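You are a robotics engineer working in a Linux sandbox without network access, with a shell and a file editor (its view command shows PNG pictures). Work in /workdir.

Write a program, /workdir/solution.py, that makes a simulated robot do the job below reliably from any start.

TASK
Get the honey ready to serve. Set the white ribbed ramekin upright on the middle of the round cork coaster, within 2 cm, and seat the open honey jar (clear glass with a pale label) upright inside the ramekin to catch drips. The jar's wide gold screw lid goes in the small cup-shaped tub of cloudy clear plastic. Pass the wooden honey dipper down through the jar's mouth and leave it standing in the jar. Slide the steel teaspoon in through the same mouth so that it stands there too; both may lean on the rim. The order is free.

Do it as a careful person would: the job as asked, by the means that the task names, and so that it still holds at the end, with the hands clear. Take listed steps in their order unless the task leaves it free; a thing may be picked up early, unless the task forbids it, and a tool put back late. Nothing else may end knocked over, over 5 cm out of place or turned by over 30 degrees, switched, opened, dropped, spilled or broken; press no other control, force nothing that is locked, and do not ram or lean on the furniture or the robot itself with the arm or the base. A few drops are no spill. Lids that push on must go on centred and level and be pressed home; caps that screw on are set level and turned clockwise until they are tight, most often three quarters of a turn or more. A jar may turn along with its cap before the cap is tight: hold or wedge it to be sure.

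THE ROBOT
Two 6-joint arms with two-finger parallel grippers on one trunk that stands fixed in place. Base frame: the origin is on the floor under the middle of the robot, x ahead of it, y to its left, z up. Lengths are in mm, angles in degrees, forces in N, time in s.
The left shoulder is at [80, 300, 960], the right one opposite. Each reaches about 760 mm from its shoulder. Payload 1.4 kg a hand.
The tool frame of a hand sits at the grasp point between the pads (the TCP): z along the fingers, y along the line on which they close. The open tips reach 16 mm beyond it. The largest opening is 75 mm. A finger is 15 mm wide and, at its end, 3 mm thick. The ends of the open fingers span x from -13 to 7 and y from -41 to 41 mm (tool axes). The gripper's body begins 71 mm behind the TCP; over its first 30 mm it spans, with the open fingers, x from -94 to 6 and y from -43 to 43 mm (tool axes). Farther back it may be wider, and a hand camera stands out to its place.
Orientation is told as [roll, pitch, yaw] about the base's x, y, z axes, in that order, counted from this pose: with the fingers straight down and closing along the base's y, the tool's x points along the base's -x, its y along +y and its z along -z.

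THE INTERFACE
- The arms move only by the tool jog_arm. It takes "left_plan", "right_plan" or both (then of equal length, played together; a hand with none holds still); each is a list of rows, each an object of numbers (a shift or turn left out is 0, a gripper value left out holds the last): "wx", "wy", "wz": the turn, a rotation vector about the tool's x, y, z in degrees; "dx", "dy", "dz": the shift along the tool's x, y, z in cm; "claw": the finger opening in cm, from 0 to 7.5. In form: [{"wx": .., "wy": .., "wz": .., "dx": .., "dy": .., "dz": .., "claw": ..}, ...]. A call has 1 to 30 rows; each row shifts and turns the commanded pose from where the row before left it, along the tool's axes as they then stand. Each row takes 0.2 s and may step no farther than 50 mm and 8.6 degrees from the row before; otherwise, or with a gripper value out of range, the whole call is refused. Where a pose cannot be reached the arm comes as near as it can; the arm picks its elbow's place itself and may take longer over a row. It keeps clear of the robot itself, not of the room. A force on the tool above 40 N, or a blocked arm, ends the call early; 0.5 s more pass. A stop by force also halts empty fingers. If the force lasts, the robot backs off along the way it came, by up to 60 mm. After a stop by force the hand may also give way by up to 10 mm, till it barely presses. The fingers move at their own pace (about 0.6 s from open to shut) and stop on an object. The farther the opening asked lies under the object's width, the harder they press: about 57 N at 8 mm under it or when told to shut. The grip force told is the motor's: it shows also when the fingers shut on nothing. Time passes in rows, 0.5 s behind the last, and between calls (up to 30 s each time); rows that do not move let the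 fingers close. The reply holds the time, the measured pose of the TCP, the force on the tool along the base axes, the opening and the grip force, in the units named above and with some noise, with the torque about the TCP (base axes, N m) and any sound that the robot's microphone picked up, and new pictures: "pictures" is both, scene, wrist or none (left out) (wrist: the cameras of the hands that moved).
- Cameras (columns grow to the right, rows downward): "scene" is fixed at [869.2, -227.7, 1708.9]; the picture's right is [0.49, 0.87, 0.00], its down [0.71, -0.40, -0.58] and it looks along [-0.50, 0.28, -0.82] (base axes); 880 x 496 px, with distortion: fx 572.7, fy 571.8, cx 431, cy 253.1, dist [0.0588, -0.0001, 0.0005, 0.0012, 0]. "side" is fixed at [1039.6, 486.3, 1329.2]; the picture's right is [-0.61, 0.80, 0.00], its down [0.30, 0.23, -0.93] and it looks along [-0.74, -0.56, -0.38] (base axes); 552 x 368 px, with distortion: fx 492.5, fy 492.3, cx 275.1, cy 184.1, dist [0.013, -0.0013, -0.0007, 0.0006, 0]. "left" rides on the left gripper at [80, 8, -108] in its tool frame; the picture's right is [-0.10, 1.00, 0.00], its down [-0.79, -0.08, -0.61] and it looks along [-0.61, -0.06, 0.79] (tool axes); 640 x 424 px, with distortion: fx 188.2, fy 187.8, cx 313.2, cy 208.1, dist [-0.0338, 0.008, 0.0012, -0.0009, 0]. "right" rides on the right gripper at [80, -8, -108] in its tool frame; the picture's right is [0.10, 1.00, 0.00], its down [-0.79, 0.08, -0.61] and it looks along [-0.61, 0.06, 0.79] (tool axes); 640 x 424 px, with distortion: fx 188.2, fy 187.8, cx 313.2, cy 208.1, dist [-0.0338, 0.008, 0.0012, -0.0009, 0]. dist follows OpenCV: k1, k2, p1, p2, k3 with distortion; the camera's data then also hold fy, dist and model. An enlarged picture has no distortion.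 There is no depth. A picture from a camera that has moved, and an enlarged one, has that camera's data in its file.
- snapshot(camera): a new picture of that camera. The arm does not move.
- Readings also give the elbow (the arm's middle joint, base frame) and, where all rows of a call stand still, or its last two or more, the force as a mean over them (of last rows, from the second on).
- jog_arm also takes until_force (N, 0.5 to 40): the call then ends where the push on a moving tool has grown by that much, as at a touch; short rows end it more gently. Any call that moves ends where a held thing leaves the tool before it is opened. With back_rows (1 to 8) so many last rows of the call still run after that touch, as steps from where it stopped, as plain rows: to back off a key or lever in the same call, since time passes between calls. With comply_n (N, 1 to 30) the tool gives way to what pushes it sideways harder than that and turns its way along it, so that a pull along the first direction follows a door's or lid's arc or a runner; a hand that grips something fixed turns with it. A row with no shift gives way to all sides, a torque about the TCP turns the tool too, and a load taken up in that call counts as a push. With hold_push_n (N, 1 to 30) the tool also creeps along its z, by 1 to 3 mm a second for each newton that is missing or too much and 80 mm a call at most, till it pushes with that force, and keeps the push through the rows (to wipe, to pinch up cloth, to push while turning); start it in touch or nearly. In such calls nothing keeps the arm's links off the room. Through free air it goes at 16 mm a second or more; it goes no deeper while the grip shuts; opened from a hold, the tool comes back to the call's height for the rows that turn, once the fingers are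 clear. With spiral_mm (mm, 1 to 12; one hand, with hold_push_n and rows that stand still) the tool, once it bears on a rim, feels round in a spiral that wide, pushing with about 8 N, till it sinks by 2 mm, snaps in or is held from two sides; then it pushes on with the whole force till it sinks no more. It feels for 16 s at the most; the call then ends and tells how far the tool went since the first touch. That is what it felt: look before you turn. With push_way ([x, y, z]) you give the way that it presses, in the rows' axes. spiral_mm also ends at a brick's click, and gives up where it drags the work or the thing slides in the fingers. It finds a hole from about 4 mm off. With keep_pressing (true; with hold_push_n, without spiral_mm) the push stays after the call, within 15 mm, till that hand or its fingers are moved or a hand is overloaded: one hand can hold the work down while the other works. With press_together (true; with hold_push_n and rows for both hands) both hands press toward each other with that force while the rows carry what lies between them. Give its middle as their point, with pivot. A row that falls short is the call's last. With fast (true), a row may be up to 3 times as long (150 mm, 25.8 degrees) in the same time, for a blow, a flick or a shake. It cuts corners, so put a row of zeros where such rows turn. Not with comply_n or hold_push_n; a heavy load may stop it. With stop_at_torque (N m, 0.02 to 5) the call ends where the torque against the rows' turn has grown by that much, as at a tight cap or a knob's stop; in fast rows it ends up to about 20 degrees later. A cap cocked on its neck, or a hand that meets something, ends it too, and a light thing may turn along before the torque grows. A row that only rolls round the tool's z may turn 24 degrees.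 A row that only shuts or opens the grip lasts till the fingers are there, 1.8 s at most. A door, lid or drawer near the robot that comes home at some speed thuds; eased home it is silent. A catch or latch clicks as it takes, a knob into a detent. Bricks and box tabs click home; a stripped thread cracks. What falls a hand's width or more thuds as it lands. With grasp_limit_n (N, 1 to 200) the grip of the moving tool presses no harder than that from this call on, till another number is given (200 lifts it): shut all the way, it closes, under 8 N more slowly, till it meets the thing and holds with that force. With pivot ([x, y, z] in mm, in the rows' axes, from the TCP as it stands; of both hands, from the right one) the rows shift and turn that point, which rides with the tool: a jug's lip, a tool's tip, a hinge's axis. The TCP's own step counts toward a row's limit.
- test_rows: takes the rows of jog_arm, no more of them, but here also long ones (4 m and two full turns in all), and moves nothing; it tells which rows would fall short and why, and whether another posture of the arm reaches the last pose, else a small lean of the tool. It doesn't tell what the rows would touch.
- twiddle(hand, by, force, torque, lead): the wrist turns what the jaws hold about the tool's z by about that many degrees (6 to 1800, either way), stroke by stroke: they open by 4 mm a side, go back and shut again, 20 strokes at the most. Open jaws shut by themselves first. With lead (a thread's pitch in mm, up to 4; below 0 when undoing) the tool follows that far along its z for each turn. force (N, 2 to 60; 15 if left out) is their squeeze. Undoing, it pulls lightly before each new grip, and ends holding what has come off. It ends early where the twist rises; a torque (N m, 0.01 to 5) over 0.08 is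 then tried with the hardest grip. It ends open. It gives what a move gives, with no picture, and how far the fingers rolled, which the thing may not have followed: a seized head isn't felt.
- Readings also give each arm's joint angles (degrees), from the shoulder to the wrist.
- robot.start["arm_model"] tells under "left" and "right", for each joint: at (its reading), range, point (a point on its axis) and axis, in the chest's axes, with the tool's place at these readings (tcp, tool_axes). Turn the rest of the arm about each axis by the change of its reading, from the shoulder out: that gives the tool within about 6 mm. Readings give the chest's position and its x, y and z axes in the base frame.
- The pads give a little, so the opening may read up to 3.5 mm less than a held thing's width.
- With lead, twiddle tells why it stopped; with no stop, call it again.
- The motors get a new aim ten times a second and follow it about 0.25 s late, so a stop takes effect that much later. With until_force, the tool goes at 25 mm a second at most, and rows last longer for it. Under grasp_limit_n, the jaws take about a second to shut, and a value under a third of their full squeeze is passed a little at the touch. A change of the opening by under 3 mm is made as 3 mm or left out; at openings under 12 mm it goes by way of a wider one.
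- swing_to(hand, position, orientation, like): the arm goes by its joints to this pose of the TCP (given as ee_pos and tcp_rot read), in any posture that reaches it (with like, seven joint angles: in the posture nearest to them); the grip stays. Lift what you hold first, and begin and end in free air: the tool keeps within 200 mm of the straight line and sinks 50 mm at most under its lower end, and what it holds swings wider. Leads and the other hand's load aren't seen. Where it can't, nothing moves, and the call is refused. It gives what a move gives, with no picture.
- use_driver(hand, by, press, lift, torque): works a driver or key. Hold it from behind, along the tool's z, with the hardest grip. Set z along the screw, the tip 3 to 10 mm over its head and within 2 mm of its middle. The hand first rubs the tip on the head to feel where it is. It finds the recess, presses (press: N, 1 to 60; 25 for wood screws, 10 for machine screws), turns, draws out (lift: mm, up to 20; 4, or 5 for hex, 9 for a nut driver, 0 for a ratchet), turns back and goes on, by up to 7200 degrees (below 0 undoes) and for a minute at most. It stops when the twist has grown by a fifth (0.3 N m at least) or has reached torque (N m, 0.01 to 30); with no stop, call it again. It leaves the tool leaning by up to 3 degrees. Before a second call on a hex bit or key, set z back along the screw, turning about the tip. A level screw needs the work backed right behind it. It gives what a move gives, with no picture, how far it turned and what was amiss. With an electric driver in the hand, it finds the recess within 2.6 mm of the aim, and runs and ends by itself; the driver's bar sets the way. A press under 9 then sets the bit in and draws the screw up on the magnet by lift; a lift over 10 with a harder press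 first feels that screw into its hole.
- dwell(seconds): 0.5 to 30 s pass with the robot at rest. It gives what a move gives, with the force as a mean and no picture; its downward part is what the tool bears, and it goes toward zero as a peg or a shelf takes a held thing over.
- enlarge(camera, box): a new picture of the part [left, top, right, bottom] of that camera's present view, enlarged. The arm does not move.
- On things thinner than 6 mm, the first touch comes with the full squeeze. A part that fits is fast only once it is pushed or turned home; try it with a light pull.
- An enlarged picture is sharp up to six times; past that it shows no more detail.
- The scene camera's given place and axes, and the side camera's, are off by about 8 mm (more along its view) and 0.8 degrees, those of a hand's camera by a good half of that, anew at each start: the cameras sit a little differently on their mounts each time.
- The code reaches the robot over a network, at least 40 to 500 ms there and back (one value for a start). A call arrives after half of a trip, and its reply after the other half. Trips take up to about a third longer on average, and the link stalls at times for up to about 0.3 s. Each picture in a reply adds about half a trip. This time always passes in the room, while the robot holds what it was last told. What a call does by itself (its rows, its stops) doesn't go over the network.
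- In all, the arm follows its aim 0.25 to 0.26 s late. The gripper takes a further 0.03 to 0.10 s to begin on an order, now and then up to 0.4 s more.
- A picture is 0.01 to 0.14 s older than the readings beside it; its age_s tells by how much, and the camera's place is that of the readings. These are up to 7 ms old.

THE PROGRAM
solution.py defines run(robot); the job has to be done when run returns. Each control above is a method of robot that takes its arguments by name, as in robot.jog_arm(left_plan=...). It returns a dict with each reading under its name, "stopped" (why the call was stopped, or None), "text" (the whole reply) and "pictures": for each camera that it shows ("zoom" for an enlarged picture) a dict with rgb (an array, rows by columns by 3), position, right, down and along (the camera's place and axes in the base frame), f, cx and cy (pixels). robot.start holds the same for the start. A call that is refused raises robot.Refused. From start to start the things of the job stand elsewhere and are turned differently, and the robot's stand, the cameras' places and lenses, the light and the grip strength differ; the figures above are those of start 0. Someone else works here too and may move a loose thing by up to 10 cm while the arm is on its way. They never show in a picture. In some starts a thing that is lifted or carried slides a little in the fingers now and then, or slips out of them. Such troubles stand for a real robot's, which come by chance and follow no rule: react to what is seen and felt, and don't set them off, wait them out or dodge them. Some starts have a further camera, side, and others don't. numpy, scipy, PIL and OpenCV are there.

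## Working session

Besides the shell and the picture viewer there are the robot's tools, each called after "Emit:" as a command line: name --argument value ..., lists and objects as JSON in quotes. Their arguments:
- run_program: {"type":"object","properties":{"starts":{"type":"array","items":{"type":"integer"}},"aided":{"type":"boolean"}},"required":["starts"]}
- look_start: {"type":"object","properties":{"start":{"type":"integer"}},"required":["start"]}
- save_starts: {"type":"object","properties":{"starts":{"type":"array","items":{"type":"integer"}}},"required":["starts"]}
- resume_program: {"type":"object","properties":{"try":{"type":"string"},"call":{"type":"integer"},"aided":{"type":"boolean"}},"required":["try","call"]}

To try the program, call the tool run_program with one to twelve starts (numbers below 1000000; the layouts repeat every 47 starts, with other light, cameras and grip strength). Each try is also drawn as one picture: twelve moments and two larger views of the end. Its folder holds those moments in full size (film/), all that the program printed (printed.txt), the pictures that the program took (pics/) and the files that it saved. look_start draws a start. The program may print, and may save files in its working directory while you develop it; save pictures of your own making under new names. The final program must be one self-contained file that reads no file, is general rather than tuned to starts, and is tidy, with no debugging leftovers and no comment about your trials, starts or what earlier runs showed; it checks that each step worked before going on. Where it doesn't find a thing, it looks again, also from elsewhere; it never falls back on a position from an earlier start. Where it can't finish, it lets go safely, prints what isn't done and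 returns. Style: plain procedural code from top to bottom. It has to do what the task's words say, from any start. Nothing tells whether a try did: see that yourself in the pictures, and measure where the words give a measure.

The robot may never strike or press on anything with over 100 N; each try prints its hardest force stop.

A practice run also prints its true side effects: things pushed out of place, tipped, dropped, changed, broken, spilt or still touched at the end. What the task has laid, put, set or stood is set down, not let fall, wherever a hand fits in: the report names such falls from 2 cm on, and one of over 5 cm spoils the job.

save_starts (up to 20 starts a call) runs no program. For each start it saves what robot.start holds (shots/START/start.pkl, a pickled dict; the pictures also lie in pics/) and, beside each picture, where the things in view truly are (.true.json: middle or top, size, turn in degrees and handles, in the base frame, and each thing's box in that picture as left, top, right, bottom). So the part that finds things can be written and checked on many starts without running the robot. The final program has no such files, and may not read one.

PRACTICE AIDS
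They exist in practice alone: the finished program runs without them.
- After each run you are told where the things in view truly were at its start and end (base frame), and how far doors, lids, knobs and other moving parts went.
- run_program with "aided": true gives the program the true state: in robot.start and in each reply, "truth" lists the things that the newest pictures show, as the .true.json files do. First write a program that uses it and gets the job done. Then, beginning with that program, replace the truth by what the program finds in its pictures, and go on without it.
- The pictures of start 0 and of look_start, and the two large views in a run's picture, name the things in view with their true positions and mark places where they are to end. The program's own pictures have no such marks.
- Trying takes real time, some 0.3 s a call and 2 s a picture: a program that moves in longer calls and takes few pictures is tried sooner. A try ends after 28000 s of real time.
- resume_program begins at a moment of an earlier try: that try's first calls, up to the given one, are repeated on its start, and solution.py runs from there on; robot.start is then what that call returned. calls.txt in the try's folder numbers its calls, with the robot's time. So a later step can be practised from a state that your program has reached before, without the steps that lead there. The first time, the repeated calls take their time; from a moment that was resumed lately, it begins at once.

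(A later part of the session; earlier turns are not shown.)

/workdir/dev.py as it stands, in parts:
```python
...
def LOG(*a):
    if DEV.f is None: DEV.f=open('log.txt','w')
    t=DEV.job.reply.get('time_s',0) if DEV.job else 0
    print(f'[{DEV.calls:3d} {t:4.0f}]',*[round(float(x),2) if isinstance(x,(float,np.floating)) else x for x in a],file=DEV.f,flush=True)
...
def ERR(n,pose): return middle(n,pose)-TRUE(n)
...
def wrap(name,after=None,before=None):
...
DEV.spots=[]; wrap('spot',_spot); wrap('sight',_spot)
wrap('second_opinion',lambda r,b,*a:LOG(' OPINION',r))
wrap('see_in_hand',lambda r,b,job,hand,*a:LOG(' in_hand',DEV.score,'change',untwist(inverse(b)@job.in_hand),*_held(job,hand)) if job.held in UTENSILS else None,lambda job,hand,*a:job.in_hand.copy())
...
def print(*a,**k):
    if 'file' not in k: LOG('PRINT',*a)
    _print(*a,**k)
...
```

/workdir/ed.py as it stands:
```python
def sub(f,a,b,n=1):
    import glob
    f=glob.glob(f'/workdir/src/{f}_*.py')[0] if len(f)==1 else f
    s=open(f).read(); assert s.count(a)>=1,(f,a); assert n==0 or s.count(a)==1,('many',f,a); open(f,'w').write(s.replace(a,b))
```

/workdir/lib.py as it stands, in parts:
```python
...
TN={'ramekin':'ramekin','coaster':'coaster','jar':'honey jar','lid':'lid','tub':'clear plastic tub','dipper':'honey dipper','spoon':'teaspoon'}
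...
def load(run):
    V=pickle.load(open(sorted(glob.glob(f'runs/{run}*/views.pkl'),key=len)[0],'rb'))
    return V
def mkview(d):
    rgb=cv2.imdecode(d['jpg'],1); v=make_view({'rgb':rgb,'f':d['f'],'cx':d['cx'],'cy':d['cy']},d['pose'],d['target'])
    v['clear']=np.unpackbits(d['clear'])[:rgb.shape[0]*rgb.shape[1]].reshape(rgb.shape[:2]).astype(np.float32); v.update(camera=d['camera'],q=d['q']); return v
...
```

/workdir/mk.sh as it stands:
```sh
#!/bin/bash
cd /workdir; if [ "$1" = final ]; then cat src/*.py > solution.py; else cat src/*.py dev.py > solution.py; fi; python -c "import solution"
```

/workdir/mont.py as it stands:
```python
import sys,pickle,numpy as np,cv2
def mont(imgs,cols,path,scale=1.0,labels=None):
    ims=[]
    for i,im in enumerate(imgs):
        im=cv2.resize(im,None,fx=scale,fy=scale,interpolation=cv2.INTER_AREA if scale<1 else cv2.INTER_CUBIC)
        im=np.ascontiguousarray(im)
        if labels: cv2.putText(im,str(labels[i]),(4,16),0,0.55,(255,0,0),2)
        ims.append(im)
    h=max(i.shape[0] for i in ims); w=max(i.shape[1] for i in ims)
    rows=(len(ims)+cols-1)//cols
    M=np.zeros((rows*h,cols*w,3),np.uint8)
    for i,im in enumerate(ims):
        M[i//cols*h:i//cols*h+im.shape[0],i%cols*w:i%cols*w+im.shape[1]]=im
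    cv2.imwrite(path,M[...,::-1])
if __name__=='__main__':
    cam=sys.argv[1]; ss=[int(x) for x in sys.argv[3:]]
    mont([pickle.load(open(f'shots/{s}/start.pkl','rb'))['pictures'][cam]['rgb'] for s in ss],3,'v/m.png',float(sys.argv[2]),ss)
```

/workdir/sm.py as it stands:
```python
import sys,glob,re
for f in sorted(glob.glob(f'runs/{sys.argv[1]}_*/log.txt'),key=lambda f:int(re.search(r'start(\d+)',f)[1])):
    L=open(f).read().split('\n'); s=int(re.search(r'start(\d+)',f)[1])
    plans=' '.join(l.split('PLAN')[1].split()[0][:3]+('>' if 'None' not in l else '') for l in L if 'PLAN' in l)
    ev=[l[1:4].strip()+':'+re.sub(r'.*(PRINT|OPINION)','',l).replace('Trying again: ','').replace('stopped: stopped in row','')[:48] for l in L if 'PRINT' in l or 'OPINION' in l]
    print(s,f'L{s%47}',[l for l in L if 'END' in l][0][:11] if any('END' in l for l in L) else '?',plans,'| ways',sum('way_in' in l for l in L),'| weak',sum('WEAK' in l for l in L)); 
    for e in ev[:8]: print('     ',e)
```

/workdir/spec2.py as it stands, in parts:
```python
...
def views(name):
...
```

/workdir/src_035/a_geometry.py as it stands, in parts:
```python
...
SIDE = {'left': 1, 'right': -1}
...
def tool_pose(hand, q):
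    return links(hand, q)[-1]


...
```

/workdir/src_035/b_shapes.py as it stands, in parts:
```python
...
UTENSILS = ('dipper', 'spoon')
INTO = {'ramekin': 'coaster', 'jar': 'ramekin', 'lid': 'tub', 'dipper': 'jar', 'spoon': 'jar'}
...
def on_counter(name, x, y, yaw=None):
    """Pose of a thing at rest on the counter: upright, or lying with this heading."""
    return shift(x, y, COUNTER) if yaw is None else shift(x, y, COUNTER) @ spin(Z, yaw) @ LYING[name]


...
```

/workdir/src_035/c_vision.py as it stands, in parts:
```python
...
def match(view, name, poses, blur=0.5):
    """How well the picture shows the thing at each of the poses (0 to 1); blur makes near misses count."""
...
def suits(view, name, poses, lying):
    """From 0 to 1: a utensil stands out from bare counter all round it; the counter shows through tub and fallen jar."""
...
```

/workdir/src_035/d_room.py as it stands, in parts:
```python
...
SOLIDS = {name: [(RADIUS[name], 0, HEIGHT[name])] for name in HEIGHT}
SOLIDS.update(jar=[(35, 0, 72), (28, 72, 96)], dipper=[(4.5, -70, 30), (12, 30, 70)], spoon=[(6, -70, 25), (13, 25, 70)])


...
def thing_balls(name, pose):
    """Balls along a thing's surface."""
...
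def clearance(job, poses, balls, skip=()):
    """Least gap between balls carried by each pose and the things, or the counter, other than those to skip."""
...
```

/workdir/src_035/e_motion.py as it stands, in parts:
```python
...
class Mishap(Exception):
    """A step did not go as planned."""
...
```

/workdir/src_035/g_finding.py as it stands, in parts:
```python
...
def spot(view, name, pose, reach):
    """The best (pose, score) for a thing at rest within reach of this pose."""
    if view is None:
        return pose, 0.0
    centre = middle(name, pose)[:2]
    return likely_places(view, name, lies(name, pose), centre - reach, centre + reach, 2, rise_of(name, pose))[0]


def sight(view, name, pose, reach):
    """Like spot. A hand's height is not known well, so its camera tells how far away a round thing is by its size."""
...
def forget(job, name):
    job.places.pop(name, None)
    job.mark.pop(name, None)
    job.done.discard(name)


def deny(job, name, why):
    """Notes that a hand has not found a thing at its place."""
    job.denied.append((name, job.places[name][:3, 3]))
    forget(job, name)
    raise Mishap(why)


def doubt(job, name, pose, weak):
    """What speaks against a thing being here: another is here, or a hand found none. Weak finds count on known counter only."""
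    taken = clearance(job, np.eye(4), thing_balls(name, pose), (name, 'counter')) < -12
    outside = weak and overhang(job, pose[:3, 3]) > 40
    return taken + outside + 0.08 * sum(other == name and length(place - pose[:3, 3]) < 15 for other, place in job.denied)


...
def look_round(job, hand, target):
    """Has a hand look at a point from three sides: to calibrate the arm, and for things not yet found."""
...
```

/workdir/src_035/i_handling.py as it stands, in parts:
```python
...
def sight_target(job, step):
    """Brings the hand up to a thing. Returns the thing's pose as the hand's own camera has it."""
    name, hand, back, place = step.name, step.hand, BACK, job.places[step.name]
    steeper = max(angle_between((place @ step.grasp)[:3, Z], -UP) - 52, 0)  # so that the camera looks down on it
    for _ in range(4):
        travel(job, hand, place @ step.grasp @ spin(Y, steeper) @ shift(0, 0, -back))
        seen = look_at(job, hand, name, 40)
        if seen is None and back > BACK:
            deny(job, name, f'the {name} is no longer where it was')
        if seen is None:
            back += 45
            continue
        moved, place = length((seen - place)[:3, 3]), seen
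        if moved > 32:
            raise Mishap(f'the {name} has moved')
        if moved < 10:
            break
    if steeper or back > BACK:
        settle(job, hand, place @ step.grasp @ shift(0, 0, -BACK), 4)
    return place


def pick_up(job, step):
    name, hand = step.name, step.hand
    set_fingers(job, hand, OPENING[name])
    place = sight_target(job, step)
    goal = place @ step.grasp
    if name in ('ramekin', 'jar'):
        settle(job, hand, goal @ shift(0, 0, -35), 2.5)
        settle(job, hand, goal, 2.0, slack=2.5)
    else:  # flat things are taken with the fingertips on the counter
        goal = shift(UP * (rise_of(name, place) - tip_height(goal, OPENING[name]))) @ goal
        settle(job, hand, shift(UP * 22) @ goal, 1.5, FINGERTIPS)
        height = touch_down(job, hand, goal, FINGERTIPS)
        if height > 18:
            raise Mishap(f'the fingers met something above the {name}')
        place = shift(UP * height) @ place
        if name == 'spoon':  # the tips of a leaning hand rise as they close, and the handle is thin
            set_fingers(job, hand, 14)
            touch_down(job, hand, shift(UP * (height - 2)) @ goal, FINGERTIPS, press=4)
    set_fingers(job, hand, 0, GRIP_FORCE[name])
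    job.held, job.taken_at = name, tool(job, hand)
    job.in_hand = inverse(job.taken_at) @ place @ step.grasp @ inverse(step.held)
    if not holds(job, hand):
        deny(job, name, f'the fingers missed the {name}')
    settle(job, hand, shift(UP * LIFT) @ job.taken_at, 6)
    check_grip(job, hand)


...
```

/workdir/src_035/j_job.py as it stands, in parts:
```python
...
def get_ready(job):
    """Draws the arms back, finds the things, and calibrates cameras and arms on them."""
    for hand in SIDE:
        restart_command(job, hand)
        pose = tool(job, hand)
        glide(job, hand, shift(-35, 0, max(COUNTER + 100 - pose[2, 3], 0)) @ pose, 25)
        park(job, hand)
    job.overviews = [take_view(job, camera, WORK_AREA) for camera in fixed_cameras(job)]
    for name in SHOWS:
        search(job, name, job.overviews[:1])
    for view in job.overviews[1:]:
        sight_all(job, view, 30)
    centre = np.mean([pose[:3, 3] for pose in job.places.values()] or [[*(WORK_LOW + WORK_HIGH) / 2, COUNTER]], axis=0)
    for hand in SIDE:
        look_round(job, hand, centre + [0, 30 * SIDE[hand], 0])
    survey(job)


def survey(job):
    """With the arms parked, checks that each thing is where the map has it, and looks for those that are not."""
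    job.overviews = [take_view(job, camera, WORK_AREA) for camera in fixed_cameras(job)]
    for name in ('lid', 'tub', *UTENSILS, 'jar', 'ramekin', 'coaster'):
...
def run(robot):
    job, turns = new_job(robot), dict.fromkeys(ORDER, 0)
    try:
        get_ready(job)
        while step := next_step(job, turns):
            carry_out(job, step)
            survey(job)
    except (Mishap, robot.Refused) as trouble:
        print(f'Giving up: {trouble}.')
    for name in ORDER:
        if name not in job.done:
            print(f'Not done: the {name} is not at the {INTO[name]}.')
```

View /workdir/v/m.png

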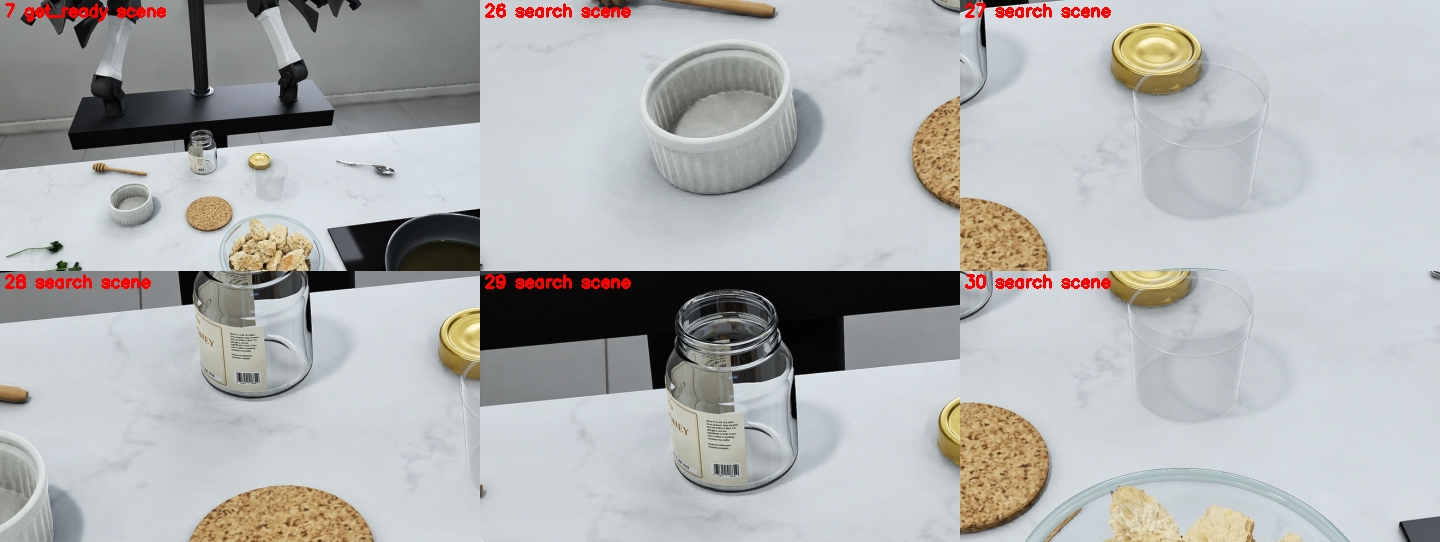

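```bash
cd /workdir && cat > t37.py <<'E'
from lib import *
V=load('035_start52')
def T(d,n): return on_counter(n,*d['truth'][TN[n] if TN[n] in d['truth'] else n]['centre'][:2])
for i in (19,20,23):
    d=V[i]; v=mkview(d)
    p,s=spot(v,'tub',on_counter('tub',*d['target'][:2]),25); print(d['call'],p[:2,3],s,match(v,'tub',p),suits(v,'tub',p,False))
for i in (24,26,27,28,29,30):
    d=V[i]; v=mkview(d)
    out=[]
    for p0 in (d['places']['tub'],T(d,'tub')):
        p,s=sight(v,'tub',p0,30); out.append((p[:3,3].round(),round(float(s),2)))
    print(d['call'],d['camera'],out)
E
python t37.py; ls runs | wc -l; ls runs | grep -c '^03[2-5]'
```

```text
26 [ 625.33 -174.06] 0.51241344 0.5150312 0.9949173
27 [584.07 117.56] 0.4655604 0.4655604 1.0
30 [602.1  109.13] 0.20568718 0.20568718 1.0
32 left [(array([ 592., -178.,  879.]), 0.35), (array([575., 121., 900.]), 0.64)]
35 left [(array([ 611., -196.,  886.]), 0.25), (array([586., 112., 890.]), 0.54)]
37 left [(array([ 585., -199.,  889.]), 0.29), (array([580., 116., 903.]), 0.62)]
41 right [(array([ 577., -187.,  918.]), 0.18), (array([566., 117., 891.]), 0.43)]
43 right [(array([ 638., -157.,  912.]), 0.18), (array([576., 113., 898.]), 0.43)]
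45 right [(array([ 594., -189.,  888.]), 0.3), (array([542.,  73., 889.]), 0.47)]
120
24
```

```bash
cd /workdir && diff -rq src src_035; cat > e36.py <<'E'
from ed import sub
sub('d',"""SOLIDS.update(jar=[(35, 0, 72), (28, 72, 96)], dipper=[(4.5, -70, 30), (12, 30, 70)], spoon=[(6, -70, 25), (13, 25, 70)])
""","""SOLIDS.update(jar=[(35, 0, 72), (28, 72, 96)], tub=[(34, 0, 18), (37.4, 18, 72)],
              dipper=[(4.5, -70, 30), (12, 30, 70)], spoon=[(6, -70, 25), (13, 25, 70)])
""")
sub('g',"""def deny(job, name, why):
    \"\"\"Notes that a hand has not found a thing at its place.\"\"\"
    job.denied.append((name, job.places[name][:3, 3]))
    forget(job, name)
    raise Mishap(why)
""","""def deny(job, name):
    \"\"\"Notes that a hand has not found a thing at its place.\"\"\"
    job.denied.append((name, job.places[name][:3, 3]))
    forget(job, name)
""")
sub('i',"""            deny(job, name, f'the {name} is no longer where it was')
""","""            deny(job, name)
            raise Mishap(f'the {name} is no longer where it was')
""")
sub('i',"""        deny(job, name, f'the fingers missed the {name}')
""","""        deny(job, name)
        raise Mishap(f'the fingers missed the {name}')
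""")
sub('j',"""        look_round(job, hand, centre + [0, 30 * SIDE[hand], 0])
    survey(job)
""","""        look_round(job, hand, centre + [0, 30 * SIDE[hand], 0])
    seen_by_hands = {index for camera, _, index, _ in job.sightings if camera in SIDE}
    for name, index in list(job.mark.items()):
        if index not in seen_by_hands:
            deny(job, name)
    survey(job)
""")
sub('j',"""f'Not done: the {name} is not at the {INTO[name]}.'""","""f'Not done: the {name} is not seen in its place at the {INTO[name]}.'""")
sub('dev.py',"""wrap('second_opinion',""","""wrap('deny',lambda r,b,job,name:LOG('DENY',name,'err',b),lambda job,name:ERR(name,job.places[name]))
wrap('second_opinion',""")
E
python e36.py && ./mk.sh && cat > t38.py <<'E'
from lib import *
V=load('035_start52'); d=V[24]
job=SimpleNamespace(places=dict(d['places']),denied=[],known_counter=None)
print('false tub',doubt(job,'tub',d['places']['tub'],False),'true tub',doubt(job,'tub',on_counter('tub',584,117.6),False))
# true neighbours must never count as taking each other's place
worst=[]
for f in sorted(glob.glob('runs/03[0-5]*/views.pkl')):
    d=pickle.load(open(f,'rb'))[0]
    P={n:on_counter(n,*o['centre'][:2],o['yaw'] if n in UTENSILS else None) for n,o in d['truth'].items()}
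    job=SimpleNamespace(places=P)
    worst.append(min((round(float(clearance(job,np.eye(4),thing_balls(n,P[n]),(n,'counter'))),1),n) for n in P))
print(sorted(worst)[:8],len(worst))
E
python t38.py
```

```text
false tub 1.0 true tub 0.0Traceback (most recent call last):
  File "/workdir/t38.py", line 8, in <module>
    d=pickle.load(open(f,'rb'))[0]
      ~~~~~~~~~~~~~~~~~~~~~~~~~^^^
IndexError: list index out of range
```

```bash
cd /workdir && sed -i "s/    d=pickle.load(open(f,'rb'))\[0\]/    d=pickle.load(open(f,'rb'))\n    if not d: continue\n    d=d[0]/" t38.py && python t38.py; cp -r src src_036
```

```text
false tub 1.0 true tub 0.0
[(-4.0, 'lid'), (-4.0, 'lid'), (-4.0, 'lid'), (26.4, 'spoon'), (26.9, 'ramekin'), (27.4, 'lid'), (30.3, 'dipper'), (30.4, 'jar')] 25
```

Emit:
run_program --starts '[52,99,100,101,102,103,104,105,106,107,108,109]' --aided true

```text
start 52: the program ran to its end; ended at 534 s after 526 calls; force stops 0; side effects: none; picture: runs/036_start52/film.png
truly, at the start (base frame, mm): ramekin middle [582.0, -197.0, 923.0], turned 49.0 degrees; coaster middle [616.0, -34.0, 903.0], turned 129.0 degrees; honey jar middle [452.0, -33.0, 948.0], turned 1.0 degrees; lid middle [460.0, 110.0, 907.0], turned -90.0 degrees; clear plastic tub middle [570.0, 110.0, 936.0], turned 72.0 degrees; honey dipper middle [441.0, -240.0, 912.0], turned -108.0 degrees; honey jar top [452.0, -33.0, 904.0], turned 1.0 degrees; teaspoon middle [522.0, 363.0, 907.0], turned 57.0 degrees; parsley sprig middle [662.0, -378.0, 909.0], turned 94.0 degrees; parsley sprig middle [712.0, -335.0, 909.0], turned 86.0 degrees
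truly, at the end (base frame, mm): ramekin middle [616.0, -34.0, 929.0], turned 90.0 degrees; coaster middle [616.0, -34.0, 903.0], turned 129.0 degrees; honey jar middle [617.0, -35.0, 962.0], turned -59.0 degrees; lid middle [570.0, 110.0, 911.0], turned -83.0 degrees; clear plastic tub middle [570.0, 110.0, 936.0], turned 72.0 degrees; honey dipper middle [612.0, -27.0, 984.0], turned -107.0 degrees; honey jar top [617.0, -35.0, 918.0], turned -59.0 degrees; teaspoon middle [610.0, -36.0, 979.0], turned -23.0 degrees
Trying again: the right arm stopped: stopped in row 8 (right hand): the held thing left the tool; the commanded pose is now the measured one.
Trying again: the right arm stopped: it cannot follow.
While drawing back: the right arm stopped: it cannot follow.

start 99: the program ran to its end; ended at 446 s after 400 calls; force stops 0; side effects: none; picture: runs/036_start99/film.png
truly, at the start (base frame, mm): ramekin middle [582.0, -197.0, 923.0], turned 49.0 degrees; coaster middle [616.0, -34.0, 903.0], turned 129.0 degrees; honey jar middle [452.0, -33.0, 948.0], turned 1.0 degrees; lid middle [460.0, 110.0, 907.0], turned -90.0 degrees; clear plastic tub middle [570.0, 110.0, 936.0], turned 72.0 degrees; honey dipper middle [441.0, -240.0, 912.0], turned -108.0 degrees; honey jar top [452.0, -33.0, 904.0], turned 1.0 degrees; teaspoon middle [522.0, 363.0, 907.0], turned 57.0 degrees; parsley sprig middle [662.0, -378.0, 909.0], turned 94.0 degrees; parsley sprig middle [712.0, -335.0, 909.0], turned 86.0 degrees
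truly, at the end (base frame, mm): ramekin middle [620.0, -31.0, 929.0], turned 85.0 degrees; coaster middle [617.0, -34.0, 903.0], turned 129.0 degrees; honey jar middle [623.0, -33.0, 962.0], turned -11.0 degrees; lid middle [571.0, 110.0, 911.0], turned -83.0 degrees; clear plastic tub middle [571.0, 110.0, 936.0], turned 72.0 degrees; honey dipper middle [619.0, -24.0, 985.0], turned -114.0 degrees; honey jar top [623.0, -33.0, 918.0], turned -11.0 degrees; teaspoon middle [616.0, -34.0, 979.0], turned -11.0 degrees

start 100: the program ran to its end; ended at 581 s after 486 calls; force stops 0; side effects: none; picture: runs/036_start100/film.png
truly, at the start (base frame, mm): ramekin middle [629.0, -230.0, 923.0], turned -172.0 degrees; coaster middle [583.0, -43.0, 903.0], turned 89.0 degrees; honey jar middle [424.0, -51.0, 948.0], turned 174.0 degrees; lid middle [460.0, 60.0, 907.0], turned -90.0 degrees; clear plastic tub middle [570.0, 89.0, 936.0], turned 41.0 degrees; honey dipper middle [439.0, -173.0, 912.0], turned 176.0 degrees; honey jar top [424.0, -51.0, 904.0], turned 174.0 degrees; teaspoon middle [421.0, 171.0, 907.0], turned 41.0 degrees; parsley sprig middle [662.0, -428.0, 909.0], turned 94.0 degrees; parsley sprig middle [712.0, -385.0, 909.0], turned 86.0 degrees
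truly, at the end (base frame, mm): ramekin middle [586.0, -40.0, 929.0], turned -123.0 degrees; coaster middle [583.0, -43.0, 903.0], turned 89.0 degrees; honey jar middle [588.0, -42.0, 962.0], turned 163.0 degrees; lid middle [570.0, 89.0, 911.0], turned -88.0 degrees; clear plastic tub middle [570.0, 89.0, 936.0], turned 41.0 degrees; honey dipper middle [593.0, -40.0, 984.0], turned -163.0 degrees; honey jar top [588.0, -42.0, 918.0], turned 163.0 degrees; teaspoon middle [587.0, -61.0, 987.0], turned 5.0 degrees
Trying again: the right arm stopped: stopped in row 6 (right hand): the held thing left the tool; the commanded pose is now the measured one.
Trying again: the dipper is no longer where it was.
Trying again: the left arm stopped: stopped in row 5 (left hand): the held thing left the tool; the commanded pose is now the measured one.

start 101: the program ran to its end; ended at 403 s after 420 calls; force stops 0; side effects: none; picture: runs/036_start101/film.png
truly, at the start (base frame, mm): ramekin middle [554.0, -200.0, 923.0], turned 69.0 degrees; coaster middle [602.0, -13.0, 903.0], turned -94.0 degrees; honey jar middle [419.0, 12.0, 948.0], turned 27.0 degrees; lid middle [460.0, 110.0, 907.0], turned -90.0 degrees; clear plastic tub middle [553.0, 124.0, 936.0], turned -22.0 degrees; honey dipper middle [457.0, -79.0, 912.0], turned 11.0 degrees; honey jar top [419.0, 12.0, 904.0], turned 27.0 degrees; teaspoon middle [455.0, 341.0, 907.0], turned 179.0 degrees; parsley sprig middle [662.0, -378.0, 909.0], turned 94.0 degrees; parsley sprig middle [712.0, -335.0, 909.0], turned 86.0 degrees
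truly, at the end (base frame, mm): ramekin middle [604.0, -11.0, 929.0], turned 80.0 degrees; coaster middle [602.0, -13.0, 903.0], turned -94.0 degrees; honey jar middle [607.0, -13.0, 962.0], turned 15.0 degrees; lid middle [553.0, 123.0, 911.0], turned -75.0 degrees; clear plastic tub middle [553.0, 123.0, 936.0], turned -23.0 degrees; honey dipper middle [602.0, -3.0, 983.0], turned -98.0 degrees; honey jar top [607.0, -13.0, 918.0], turned 15.0 degrees; teaspoon middle [601.0, -19.0, 980.0], turned 6.0 degrees

start 102: the program ran to its end; ended at 415 s after 411 calls; force stops 0; side effects: none; picture: runs/036_start102/film.png
truly, at the start (base frame, mm): ramekin middle [566.0, -163.0, 923.0], turned 6.0 degrees; coaster middle [563.0, -30.0, 903.0], turned 86.0 degrees; honey jar middle [443.0, -41.0, 948.0], turned 21.0 degrees; lid middle [460.0, 110.0, 907.0], turned -90.0 degrees; clear plastic tub middle [604.0, 92.0, 936.0], turned 127.0 degrees; honey dipper middle [465.0, -170.0, 912.0], turned 69.0 degrees; honey jar top [443.0, -41.0, 904.0], turned 21.0 degrees; teaspoon middle [463.0, 220.0, 907.0], turned -28.0 degrees; parsley sprig middle [662.0, -378.0, 909.0], turned 94.0 degrees; parsley sprig middle [712.0, -335.0, 909.0], turned 86.0 degrees
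truly, at the end (base frame, mm): ramekin middle [566.0, -32.0, 929.0], turned 18.0 degrees; coaster middle [563.0, -30.0, 903.0], turned 86.0 degrees; honey jar middle [568.0, -35.0, 962.0], turned 27.0 degrees; lid middle [604.0, 91.0, 911.0], turned -81.0 degrees; clear plastic tub middle [604.0, 91.0, 936.0], turned 127.0 degrees; honey dipper middle [563.0, -26.0, 985.0], turned -99.0 degrees; honey jar top [568.0, -35.0, 918.0], turned 27.0 degrees; teaspoon middle [561.0, -36.0, 980.0], turned -18.0 degrees
Trying again: the spoon has moved.

start 103: the program ran to its end; ended at 536 s after 426 calls; force stops 0; side effects: none; picture: runs/036_start103/film.png
truly, at the start (base frame, mm): ramekin middle [551.0, -189.0, 923.0], turned 0.0 degrees; coaster middle [623.0, -37.0, 903.0], turned -6.0 degrees; honey jar middle [491.0, 10.0, 948.0], turned -165.0 degrees; lid middle [460.0, 110.0, 907.0], turned -90.0 degrees; clear plastic tub middle [612.0, 135.0, 936.0], turned 39.0 degrees; honey dipper middle [441.0, -260.0, 912.0], turned -68.0 degrees; honey jar top [491.0, 10.0, 904.0], turned -165.0 degrees; teaspoon middle [478.0, 288.0, 907.0], turned 40.0 degrees; parsley sprig middle [662.0, -378.0, 909.0], turned 94.0 degrees; parsley sprig middle [712.0, -335.0, 909.0], turned 86.0 degrees
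truly, at the end (base frame, mm): ramekin middle [625.0, -40.0, 929.0], turned 14.0 degrees; coaster middle [623.0, -37.0, 903.0], turned -6.0 degrees; honey jar middle [626.0, -39.0, 962.0], turned -177.0 degrees; lid middle [612.0, 135.0, 911.0], turned -90.0 degrees; clear plastic tub middle [612.0, 135.0, 936.0], turned 38.0 degrees; honey dipper middle [629.0, -32.0, 985.0], turned -110.0 degrees; honey jar top [626.0, -39.0, 918.0], turned -177.0 degrees; teaspoon middle [636.0, -43.0, 987.0], turned -22.0 degrees

start 104: the program ran to its end; ended at 469 s after 441 calls; force stops 0; side effects: none; picture: runs/036_start104/film.png
truly, at the start (base frame, mm): ramekin middle [608.0, -207.0, 923.0], turned -140.0 degrees; coaster middle [610.0, -75.0, 903.0], turned -96.0 degrees; honey jar middle [493.0, -55.0, 948.0], turned -44.0 degrees; lid middle [460.0, 110.0, 907.0], turned -90.0 degrees; clear plastic tub middle [602.0, 242.0, 936.0], turned -144.0 degrees; honey dipper middle [394.0, -75.0, 912.0], turned -95.0 degrees; honey jar top [493.0, -55.0, 904.0], turned -44.0 degrees; teaspoon middle [463.0, 232.0, 907.0], turned 103.0 degrees; parsley sprig middle [662.0, -378.0, 909.0], turned 94.0 degrees; parsley sprig middle [712.0, -335.0, 909.0], turned 86.0 degrees
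truly, at the end (base frame, mm): ramekin middle [611.0, -74.0, 929.0], turned -139.0 degrees; coaster middle [610.0, -75.0, 903.0], turned -96.0 degrees; honey jar middle [614.0, -73.0, 962.0], turned -51.0 degrees; lid middle [602.0, 242.0, 911.0], turned -71.0 degrees; clear plastic tub middle [602.0, 242.0, 936.0], turned -144.0 degrees; honey dipper middle [616.0, -65.0, 980.0], turned -82.0 degrees; honey jar top [614.0, -73.0, 918.0], turned -51.0 degrees; teaspoon middle [617.0, -77.0, 981.0], turned 163.0 degrees
Trying again: the dipper has moved.
Trying again: the right arm cannot reach there.
Trying again: the right arm stopped: stopped in row 2 (right hand): the held thing left the tool; the commanded pose is now the measured one.

start 105: the program ran to its end; ended at 436 s after 410 calls; force stops 0; side effects: none; picture: runs/036_start105/film.png
truly, at the start (base frame, mm): ramekin middle [534.0, -119.0, 923.0], turned 118.0 degrees; coaster middle [620.0, 36.0, 903.0], turned -13.0 degrees; honey jar middle [495.0, 36.0, 948.0], turned 117.0 degrees; lid middle [460.0, 160.0, 907.0], turned -90.0 degrees; clear plastic tub middle [567.0, 163.0, 936.0], turned 178.0 degrees; honey dipper middle [450.0, -100.0, 912.0], turned -90.0 degrees; honey jar top [495.0, 36.0, 904.0], turned 117.0 degrees; teaspoon middle [614.0, 307.0, 907.0], turned -143.0 degrees; parsley sprig middle [662.0, -328.0, 909.0], turned 94.0 degrees; parsley sprig middle [712.0, -285.0, 909.0], turned 86.0 degrees
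truly, at the end (base frame, mm): ramekin middle [621.0, 36.0, 929.0], turned 134.0 degrees; coaster middle [620.0, 36.0, 903.0], turned -13.0 degrees; honey jar middle [621.0, 35.0, 962.0], turned 123.0 degrees; lid middle [567.0, 162.0, 911.0], turned -77.0 degrees; clear plastic tub middle [567.0, 162.0, 936.0], turned 177.0 degrees; honey dipper middle [628.0, 46.0, 983.0], turned -170.0 degrees; honey jar top [621.0, 35.0, 918.0], turned 123.0 degrees; teaspoon middle [616.0, 24.0, 983.0], turned 26.0 degrees
Trying again: the dipper is no longer where it was.

start 106: the program ran to its end; ended at 539 s after 379 calls; force stops 0; side effects: none; picture: runs/036_start106/film.png
truly, at the start (base frame, mm): ramekin middle [537.0, -158.0, 923.0], turned 90.0 degrees; coaster middle [546.0, 43.0, 903.0], turned 98.0 degrees; honey jar middle [410.0, 44.0, 948.0], turned 77.0 degrees; lid middle [410.0, 160.0, 907.0], turned -90.0 degrees; clear plastic tub middle [578.0, 185.0, 936.0], turned 60.0 degrees; honey dipper middle [421.0, -137.0, 912.0], turned -120.0 degrees; honey jar top [410.0, 44.0, 904.0], turned 77.0 degrees; teaspoon middle [504.0, 295.0, 907.0], turned -16.0 degrees; parsley sprig middle [612.0, -328.0, 909.0], turned 94.0 degrees; piece of bread middle [705.0, 134.0, 950.0]; piece of bread middle [699.0, 109.0, 950.0]; piece of bread middle [699.0, 95.0, 980.0]; piece of bread middle [714.0, 126.0, 974.0]
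truly, at the end (base frame, mm): ramekin middle [547.0, 43.0, 929.0], turned 105.0 degrees; coaster middle [546.0, 43.0, 903.0], turned 98.0 degrees; honey jar middle [549.0, 41.0, 962.0], turned 83.0 degrees; lid middle [578.0, 185.0, 911.0], turned -72.0 degrees; clear plastic tub middle [578.0, 185.0, 936.0], turned 60.0 degrees; honey dipper middle [545.0, 49.0, 985.0], turned -111.0 degrees; honey jar top [549.0, 41.0, 918.0], turned 83.0 degrees; teaspoon middle [542.0, 40.0, 979.0], turned -20.0 degrees; parsley sprig middle [612.0, -328.0, 909.0], turned 94.0 degrees

start 107: the program ran to its end; ended at 346 s after 336 calls; force stops 0; side effects: none; picture: runs/036_start107/film.png
truly, at the start (base frame, mm): ramekin middle [563.0, -205.0, 923.0], turned -88.0 degrees; coaster middle [603.0, -25.0, 903.0], turned 118.0 degrees; honey jar middle [464.0, -43.0, 948.0], turned -23.0 degrees; lid middle [460.0, 110.0, 907.0], turned -90.0 degrees; clear plastic tub middle [533.0, 217.0, 936.0], turned 39.0 degrees; honey dipper middle [448.0, -211.0, 912.0], turned -102.0 degrees; honey jar top [464.0, -43.0, 904.0], turned -23.0 degrees; teaspoon middle [405.0, 276.0, 907.0], turned -69.0 degrees; parsley sprig middle [662.0, -378.0, 909.0], turned 94.0 degrees; parsley sprig middle [712.0, -335.0, 909.0], turned 86.0 degrees
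truly, at the end (base frame, mm): ramekin middle [601.0, -27.0, 929.0], turned -55.0 degrees; coaster middle [603.0, -25.0, 903.0], turned 118.0 degrees; honey jar middle [605.0, -28.0, 962.0], turned -29.0 degrees; lid middle [533.0, 217.0, 911.0], turned -62.0 degrees; clear plastic tub middle [533.0, 217.0, 936.0], turned 39.0 degrees; honey dipper middle [600.0, -19.0, 985.0], turned -100.0 degrees; honey jar top [605.0, -28.0, 918.0], turned -29.0 degrees; teaspoon middle [598.0, -30.0, 979.0], turned -17.0 degrees

start 108: the program ran to its end; ended at 426 s after 388 calls; force stops 0; side effects: none; picture: runs/036_start108/film.png
truly, at the start (base frame, mm): ramekin middle [616.0, -202.0, 923.0], turned 86.0 degrees; coaster middle [623.0, -46.0, 903.0], turned -96.0 degrees; honey jar middle [449.0, -25.0, 948.0], turned -93.0 degrees; lid middle [460.0, 110.0, 907.0], turned -90.0 degrees; clear plastic tub middle [601.0, 214.0, 936.0], turned -18.0 degrees; honey dipper middle [445.0, -129.0, 912.0], turned 158.0 degrees; honey jar top [449.0, -25.0, 904.0], turned -93.0 degrees; teaspoon middle [495.0, 275.0, 907.0], turned -103.0 degrees; parsley sprig middle [662.0, -378.0, 909.0], turned 94.0 degrees; parsley sprig middle [712.0, -335.0, 909.0], turned 86.0 degrees
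truly, at the end (base frame, mm): ramekin middle [626.0, -47.0, 929.0], turned 91.0 degrees; coaster middle [624.0, -46.0, 903.0], turned -97.0 degrees; honey jar middle [629.0, -47.0, 962.0], turned -103.0 degrees; lid middle [601.0, 213.0, 911.0], turned -68.0 degrees; clear plastic tub middle [601.0, 213.0, 936.0], turned -19.0 degrees; honey dipper middle [625.0, -36.0, 981.0], turned -117.0 degrees; honey jar top [629.0, -47.0, 918.0], turned -103.0 degrees; teaspoon middle [621.0, -49.0, 980.0], turned -30.0 degrees

start 109: the program ran to its end; ended at 699 s after 577 calls; force stops 0; side effects: none; picture: runs/036_start109/film.png
truly, at the start (base frame, mm): ramekin middle [598.0, -151.0, 923.0], turned -27.0 degrees; coaster middle [600.0, 53.0, 903.0], turned -46.0 degrees; honey jar middle [447.0, -106.0, 948.0], turned -44.0 degrees; lid middle [460.0, 110.0, 907.0], turned -90.0 degrees; clear plastic tub middle [617.0, 199.0, 936.0], turned 104.0 degrees; honey dipper middle [441.0, -233.0, 912.0], turned 24.0 degrees; honey jar top [447.0, -106.0, 904.0], turned -44.0 degrees; teaspoon middle [523.0, 348.0, 907.0], turned 151.0 degrees; parsley sprig middle [662.0, -378.0, 909.0], turned 94.0 degrees; parsley sprig middle [712.0, -335.0, 909.0], turned 86.0 degrees
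truly, at the end (base frame, mm): ramekin middle [601.0, 53.0, 929.0], turned -54.0 degrees; coaster middle [600.0, 53.0, 903.0], turned -46.0 degrees; honey jar middle [603.0, 50.0, 962.0], turned -20.0 degrees; lid middle [617.0, 198.0, 911.0], turned -76.0 degrees; clear plastic tub middle [617.0, 199.0, 936.0], turned 104.0 degrees; honey dipper middle [600.0, 60.0, 985.0], turned -117.0 degrees; honey jar top [603.0, 50.0, 918.0], turned -20.0 degrees; teaspoon middle [616.0, 59.0, 985.0], turned -72.0 degrees
Trying again: the spoon is not in the fingers.
Not done: the spoon is not seen in its place at the jar.
```

```bash
cd /workdir; python3 sm.py 036; grep -h DENY runs/036_*/log.txt; grep -n 'home spoon' runs/036_*/log.txt | grep -v 'rel \[ *-\?[0-9]\{3\}\|[0-9]\{3\}\. ' | cut -c1-170
```

```text
52 L5 [526  528]  lid ram jar jar> jar jar dip spo | ways 7 | weak 0
      180: the right arm  8 (right hand): the held thing l
      259: the right arm stopped: it cannot follow.
      260: While drawing back: the right arm stopped: it c
      459: -0.38
99 L5 [400  439]  lid ram jar dip spo> spo | ways 6 | weak 0
100 L6 [486  573]  lid ram ram jar dip dip> dip spo spo | ways 7 | weak 0
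      95: the right arm  6 (right hand): the held thing l
      243: the dipper is no longer where it was.
      391: the left arm  5 (left hand): the held thing lef
101 L7 [420  398]  lid ram jar dip spo> spo | ways 5 | weak 0
102 L8 [411  411]  lid ram jar dip spo> spo> spo | ways 5 | weak 0
      283: the spoon has moved.
103 L9 [426  519]  lid ram jar dip spo> spo | ways 5 | weak 0
104 L10 [441  460]  lid ram jar dip dip dip spo> spo | ways 5 | weak 0
      222: the dipper has moved.
      241: the right arm cannot reach there.
      419: the right arm  2 (right hand): the held thing l
105 L11 [410  431]  lid ram jar dip dip spo> spo | ways 5 | weak 0
      206: the dipper is no longer where it was.
106 L12 [379  526]  lid ram jar dip spo> spo | ways 5 | weak 0
107 L13 [336  342]  lid ram jar dip spo | ways 5 | weak 0
108 L14 [388  419]  lid ram jar dip spo> spo | ways 5 | weak 0
109 L15 [577  695]  lid ram jar dip> dip spo> spo | ways 5 | weak 1
      417: the spoon is not in the fingers.
      577: Not done: the spoon is not seen in its place at
[243  293] DENY dipper err [-100.2   14.8   -3.7]
[206  217] DENY dipper err [-40.7 -82.9   3.3]
runs/036_start100/log.txt:258:[486  573] home spoon True 0.39 relerr [-1.8 -0.  -0.5] true rel [ -1. -19.  25.] 87
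runs/036_start101/log.txt:210:[420  398] home spoon True 0.27 relerr [-2.6  4.7 -0.2] true rel [-6. -6. 18.] 121
runs/036_start102/log.txt:211:[411  411] home spoon True 0.32 relerr [-1.5  1.4  3. ] true rel [-7. -1. 18.] 121
runs/036_start103/log.txt:208:[417  519] home spoon False 0.16 relerr  true rel [10. -4. 25.] 99
runs/036_start103/log.txt:211:[426  519] home spoon True 0.16 relerr [-5.6 11.1 -3. ] true rel [10. -4. 25.] 99
runs/036_start104/log.txt:222:[441  460] home spoon True 0.35 relerr [ 3.7 -3.2  1.8] true rel [ 3. -4. 19.] 67
runs/036_start105/log.txt:213:[410  431] home spoon True 0.43 relerr [ 0.7  1.  -0.1] true rel [ -5. -11.  21.] 115
runs/036_start106/log.txt:198:[379  526] home spoon True 0.33 relerr [-0.8  0.9  1.9] true rel [-7. -1. 17.] 122
runs/036_start107/log.txt:177:[336  342] home spoon True 0.34 relerr [-1.8  6.8  3.7] true rel [-7. -2. 17.] 122
runs/036_start108/log.txt:198:[388  419] home spoon True 0.29 relerr [-3.9 -0.4  3.9] true rel [-8. -2. 18.] 121
runs/036_start109/log.txt:216:[440  536] home spoon False 0.21 relerr  true rel [13.  9. 23.] 108
runs/036_start52/log.txt:267:[526  528] home spoon True 0.36 relerr [ 1.1 -1.6  2.4] true rel [-7. -1. 17.] 121
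runs/036_start99/log.txt:204:[400  439] home spoon True 0.3 relerr [-1.1  1.9  1.6] true rel [-7. -1. 17.] 122
```

```bash
cd /workdir && grep -B14 -A8 'cannot follow' runs/036_start52/log.txt | cut -c1-190 | head -60
```

```text
[234  242]   seat sc 1.74[-2. -2.] ri 1.08[2. 4.] le 1.07[5. 8.] si 1.30[ 3. -0.]
[234  242] home lid True 0.78 relerr [ 0.9 -0.5 -2.3] true rel [  0.   0. -25.] 0
[235  242] look_at scene dipper dip0.77 seen-map [-0.1 -1.5  0. ] err [11.7  9.4 -3.7]
[236  242] look_at scene spoon spo0.75 seen-map [0.5 0.1 0. ] err [ 4.3 -2.1 -0. ]
[237  242] look_at scene jar jar0.52 seen-map [-0.  0. -0.] err [9.2 1.3 0. ]
[241  242]   seat sc 1.19[1. 4.] ri 1.33[-3.  3.] le 0.98[13.  4.] si 1.33[-1.  1.]
[241  242] home ramekin True 0.77 relerr [ 0.3  0.2 -0. ] true rel [ 0.  0. 26.] 0
[241  242] PLAN jar right cost 2.22 tilt 25.89 held [-7.   0.  88.5] stop None
[242  248]  fingers 75 -> 75.0 0.0
[244  254]  settle 1 miss [0.7 0.2 2.3] trim [0. 0. 0.]
[245  254] look_at right jar jar0.44 seen-map [  2.9   0.3 -10.6] err [ 8.4 -1.6  0. ]
[248  258]  settle 2 miss [-0.1 -0.1 -1.5] trim [-0.4 -0.1  0.1]
[249  258] look_at right jar jar0.45 seen-map [  3.    4.5 -17. ] err [ 7.2 -0.4  0. ]
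[251  261]  settle 2 miss [ 0.2  0.2 -0.7] trim [-0. -0. -0.]
[259  268] PRINT Trying again: the right arm stopped: it cannot follow.
[260  270] PRINT While drawing back: the right arm stopped: it cannot follow.
[269  277]   seat sc 1.76[-1. -2.] ri 1.07[-0.  4.] le 1.09[6. 7.] si 1.28[ 4. -0.]
[269  277] home lid True 0.79 relerr [ 0.9 -0.4 -2.1] true rel [  0.   0. -25.] 0
[270  277] look_at scene dipper dip0.77 seen-map [-0.3 -1.6 -0. ] err [11.   8.1 -3.7]
[271  277] look_at scene spoon spo0.75 seen-map [ 0.2 -0.1  0. ] err [ 3.5 -3.3 -0. ]
[272  277] look_at scene jar jar0.49 seen-map [5.8 2.7 0. ] err [ 4.2 -3.4  1. ]
[276  277]   seat sc 1.29[ 0. -0.] ri 1.32[-0.  5.] le 1.09[9. 6.] si 1.37[ 4. -1.]
[276  277] home ramekin True 0.77 relerr [ 0.2 -0.7  0. ] true rel [ 0.  0. 26.] 0
[276  277] PLAN jar right cost 2.22 tilt 25.89 held [-7.   0.  88.5] stop None
```

```bash
cd /workdir && sed -n '250,262p' runs/036_start52/calls.txt | cut -c1-250; python - <<'E'
from lib import *
Q=pickle.load(open('runs/036_start52/q.pkl','rb'))
for c,h,held,aim,lead,trim,q,n in Q:
    if 244<=c<=263: print(c,h,held,aim.round(1),'trim',trim.round(1),'q-aim',(q-aim).round(1),'tcp',tool_pose(h,q)[:3,3].round())
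E
sed -n '/^\[39[0-9]/,/^\[44[0-9]/p' runs/036_start109/log.txt | cut -c1-200 | head -30
```

```text
250 259.8 s jog_arm
251 260.8 s jog_arm
252 262.2 s jog_arm
253 263.0 s jog_arm
254 263.8 s jog_arm
255 264.6 s jog_arm
256 265.5 s jog_arm
257 266.3 s jog_arm
258 267.1 s jog_arm
259 267.9 s jog_arm
260 269.8 s jog_arm
261 271.7 s jog_arm
262 277.1 s jog_arm
244 right None [ 48.9  38.5  57.1  69.1 -18.7 -71.4] trim [0. 0. 0. 0. 0. 0.] q-aim [ 0.1  0.2  0.2  0.  -0.1  0.3] tcp [443.  -0. 985.]
246 right None [ 48.4  37.3  61.8  65.3 -18.2 -72.1] trim [0. 0. 0. 0. 0. 0.] q-aim [ 0.   0.8 -0.2  0.2 -0.1  0.3] tcp [446.  -3. 971.]
247 right None [ 48.4  37.3  61.8  65.3 -18.2 -72.1] trim [0. 0. 0. 0. 0. 0.] q-aim [ 0.   0.8 -0.2  0.2 -0.1  0.3] tcp [446.  -3. 971.]
248 right None [ 48.4  37.3  61.8  65.3 -18.2 -72.1] trim [-0.  -0.4 -0.1  0.1 -0.  -0. ] q-aim [-0.  -0.2 -0.1 -0.   0.1  0.1] tcp [446.  -3. 977.]
250 right None [ 48.1  39.5  63.8  60.9 -18.1 -72.7] trim [-0.  -0.4 -0.1  0.1 -0.  -0. ] q-aim [ 0.1 -0.8  0.3 -0.2 -0.1  0.2] tcp [453.   2. 956.]
251 right None [ 48.1  39.5  63.8  60.9 -18.1 -72.7] trim [-0.  -0.  -0.  -0.   0.1 -0.1] q-aim [-0.  -0.5  0.7 -0.6  0.1 -0.2] tcp [453.   2. 952.]
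252 right None [ 46.7  42.4  66.1  55.2 -17.7 -74.1] trim [-0.  -0.  -0.  -0.   0.1 -0.1] q-aim [ 0.2 -0.7 -0.4  0.9 -0.1  0. ] tcp [466.   2. 927.]
253 right None [ 46.7  42.4  66.1  55.2 -17.7 -74.1] trim [-0.2  0.6 -0.  -0.4  0.1 -0.1] q-aim [ 0.3 -0.7 -0.5  1.  -0.2 -0.1] tcp [466.   2. 927.]
254 right None [ 46.7  42.4  66.1  55.2 -17.7 -74.1] trim [-0.4  1.2  0.  -0.8  0.3 -0.1] q-aim [ 0.3 -0.6 -0.4  0.9 -0.3  0. ] tcp [466.   2. 927.]
255 right None [ 46.7  42.4  66.1  55.2 -17.7 -74.1] trim [-0.6  1.8  0.  -1.1  0.4 -0.1] q-aim [ 0.3 -0.7 -0.3  0.8 -0.3  0. ] tcp [466.   2. 927.]
256 right None [ 46.7  42.4  66.1  55.2 -17.7 -74.1] trim [-0.8  2.4  0.1 -1.5  0.6 -0.1] q-aim [ 0.3 -0.6 -0.3  0.8 -0.4 -0.1] tcp [467.   2. 926.]
257 right None [ 46.7  42.4  66.1  55.2 -17.7 -74.1] trim [-0.9  2.9  0.1 -1.8  0.7 -0. ] q-aim [ 0.3 -0.4 -0.6  1.1 -0.3 -0.1] tcp [467.   2. 926.]
258 right None [ 46.7  42.4  66.1  55.2 -17.7 -74.1] trim [-1.1  3.4  0.1 -2.1  0.9  0. ] q-aim [ 0.3 -0.2 -1.1  1.4 -0.4  0.1] tcp [467.   3. 926.]
261 right None [ 49.7  39.3  57.   71.4 -18.6 -70. ] trim [0. 0. 0. 0. 0. 0.] q-aim [-0.  -0.2 -0.8  0.7  0.7  0.4] tcp [433.  -0. 985.]
262 right None [-27.5 -36.3  95.7  76.9  44.5 -81.2] trim [0. 0. 0. 0. 0. 0.] q-aim [-3.2 -0.  -0.3  1.4  2.3 -1.7] tcp [ 268. -317. 1185.]
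[391  499]  settle 2 miss [-1.1 -0.3  0.2] trim [-0.2 -0.6 -0.1]
[394  499]   seat sc 0.73[ 1. -0.] le 0.63[ 4. -1.] si 0.65[-1. -0.]
[394  499]  line_up 6.41 score 0.75 pre [ 5.4 -5.8  2.1] relerr [ 1.5 -2.8 -1.8] tilt 167.96 102
[395  502]  settle 1 miss [-0.6 -0.2 -0.3] trim [-0.2 -0.6 -0.1]
[398  502]   seat sc 0.74[ 1. -0.] le 0.64[ 5. -1.] si 0.66[-1. -0.]
[398  502]  line_up 1.35 score 0.71 pre [ 1.  -2.8 -1.3] relerr [ 0.9 -2.  -1.6] tilt 168.0 102
[400  505]  settle 2 miss [-0.8  0.6 -1. ] trim [-0.2 -0.6 -0.1]
[417  527]  touch 17 at -1.24 miss [-0.7 -0.4  1.2] F [-0.5  0.2  2.3]
[417  527]    steps [[-1.4 2.1 126.5] [0.7 -0.3 118.4] [1.6 -0.4 104.8] [-0.0 -0.9 101.3] [0.2 -2.2 91.6] [1.6 -1.0 82.3] [1.1 -1.5 75.0] [0.4 1.3 65.7] [-1.2 0.6 59.2] [-1.4 1.3 51.1] [-1.2 1.4 45.9]
[417  527] PRINT Trying again: the spoon is not in the fingers.
[418  528]  fingers 26 -> 25.5 0.0
[427  536]   seat sc 1.37[ 0. -1.] ri 1.40[-1. -5.] le 1.34[ 5. -1.] si 0.34[ 1. -0.]
[427  536] home lid True 0.7 relerr [-1.8  0.5 -1.4] true rel [  0.  -1. -25.] 0
[431  536]   seat sc 0.78[ 0. -1.] ri 0.66[-2. -6.] le 0.70[ 4. -0.] si 0.71[-1. -0.]
[431  536] home dipper True 0.23 relerr [4.4 2.1 1.1] true rel [-3. 10. 23.] 77
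[436  536] search spoon  scene False ['spo0.19'] 
[440  536]   seat sc 0.79[ 0. -0.] ri 0.65[-2. -6.] le 0.71[ 5. -1.] si 0.73[-1. -0.]
```

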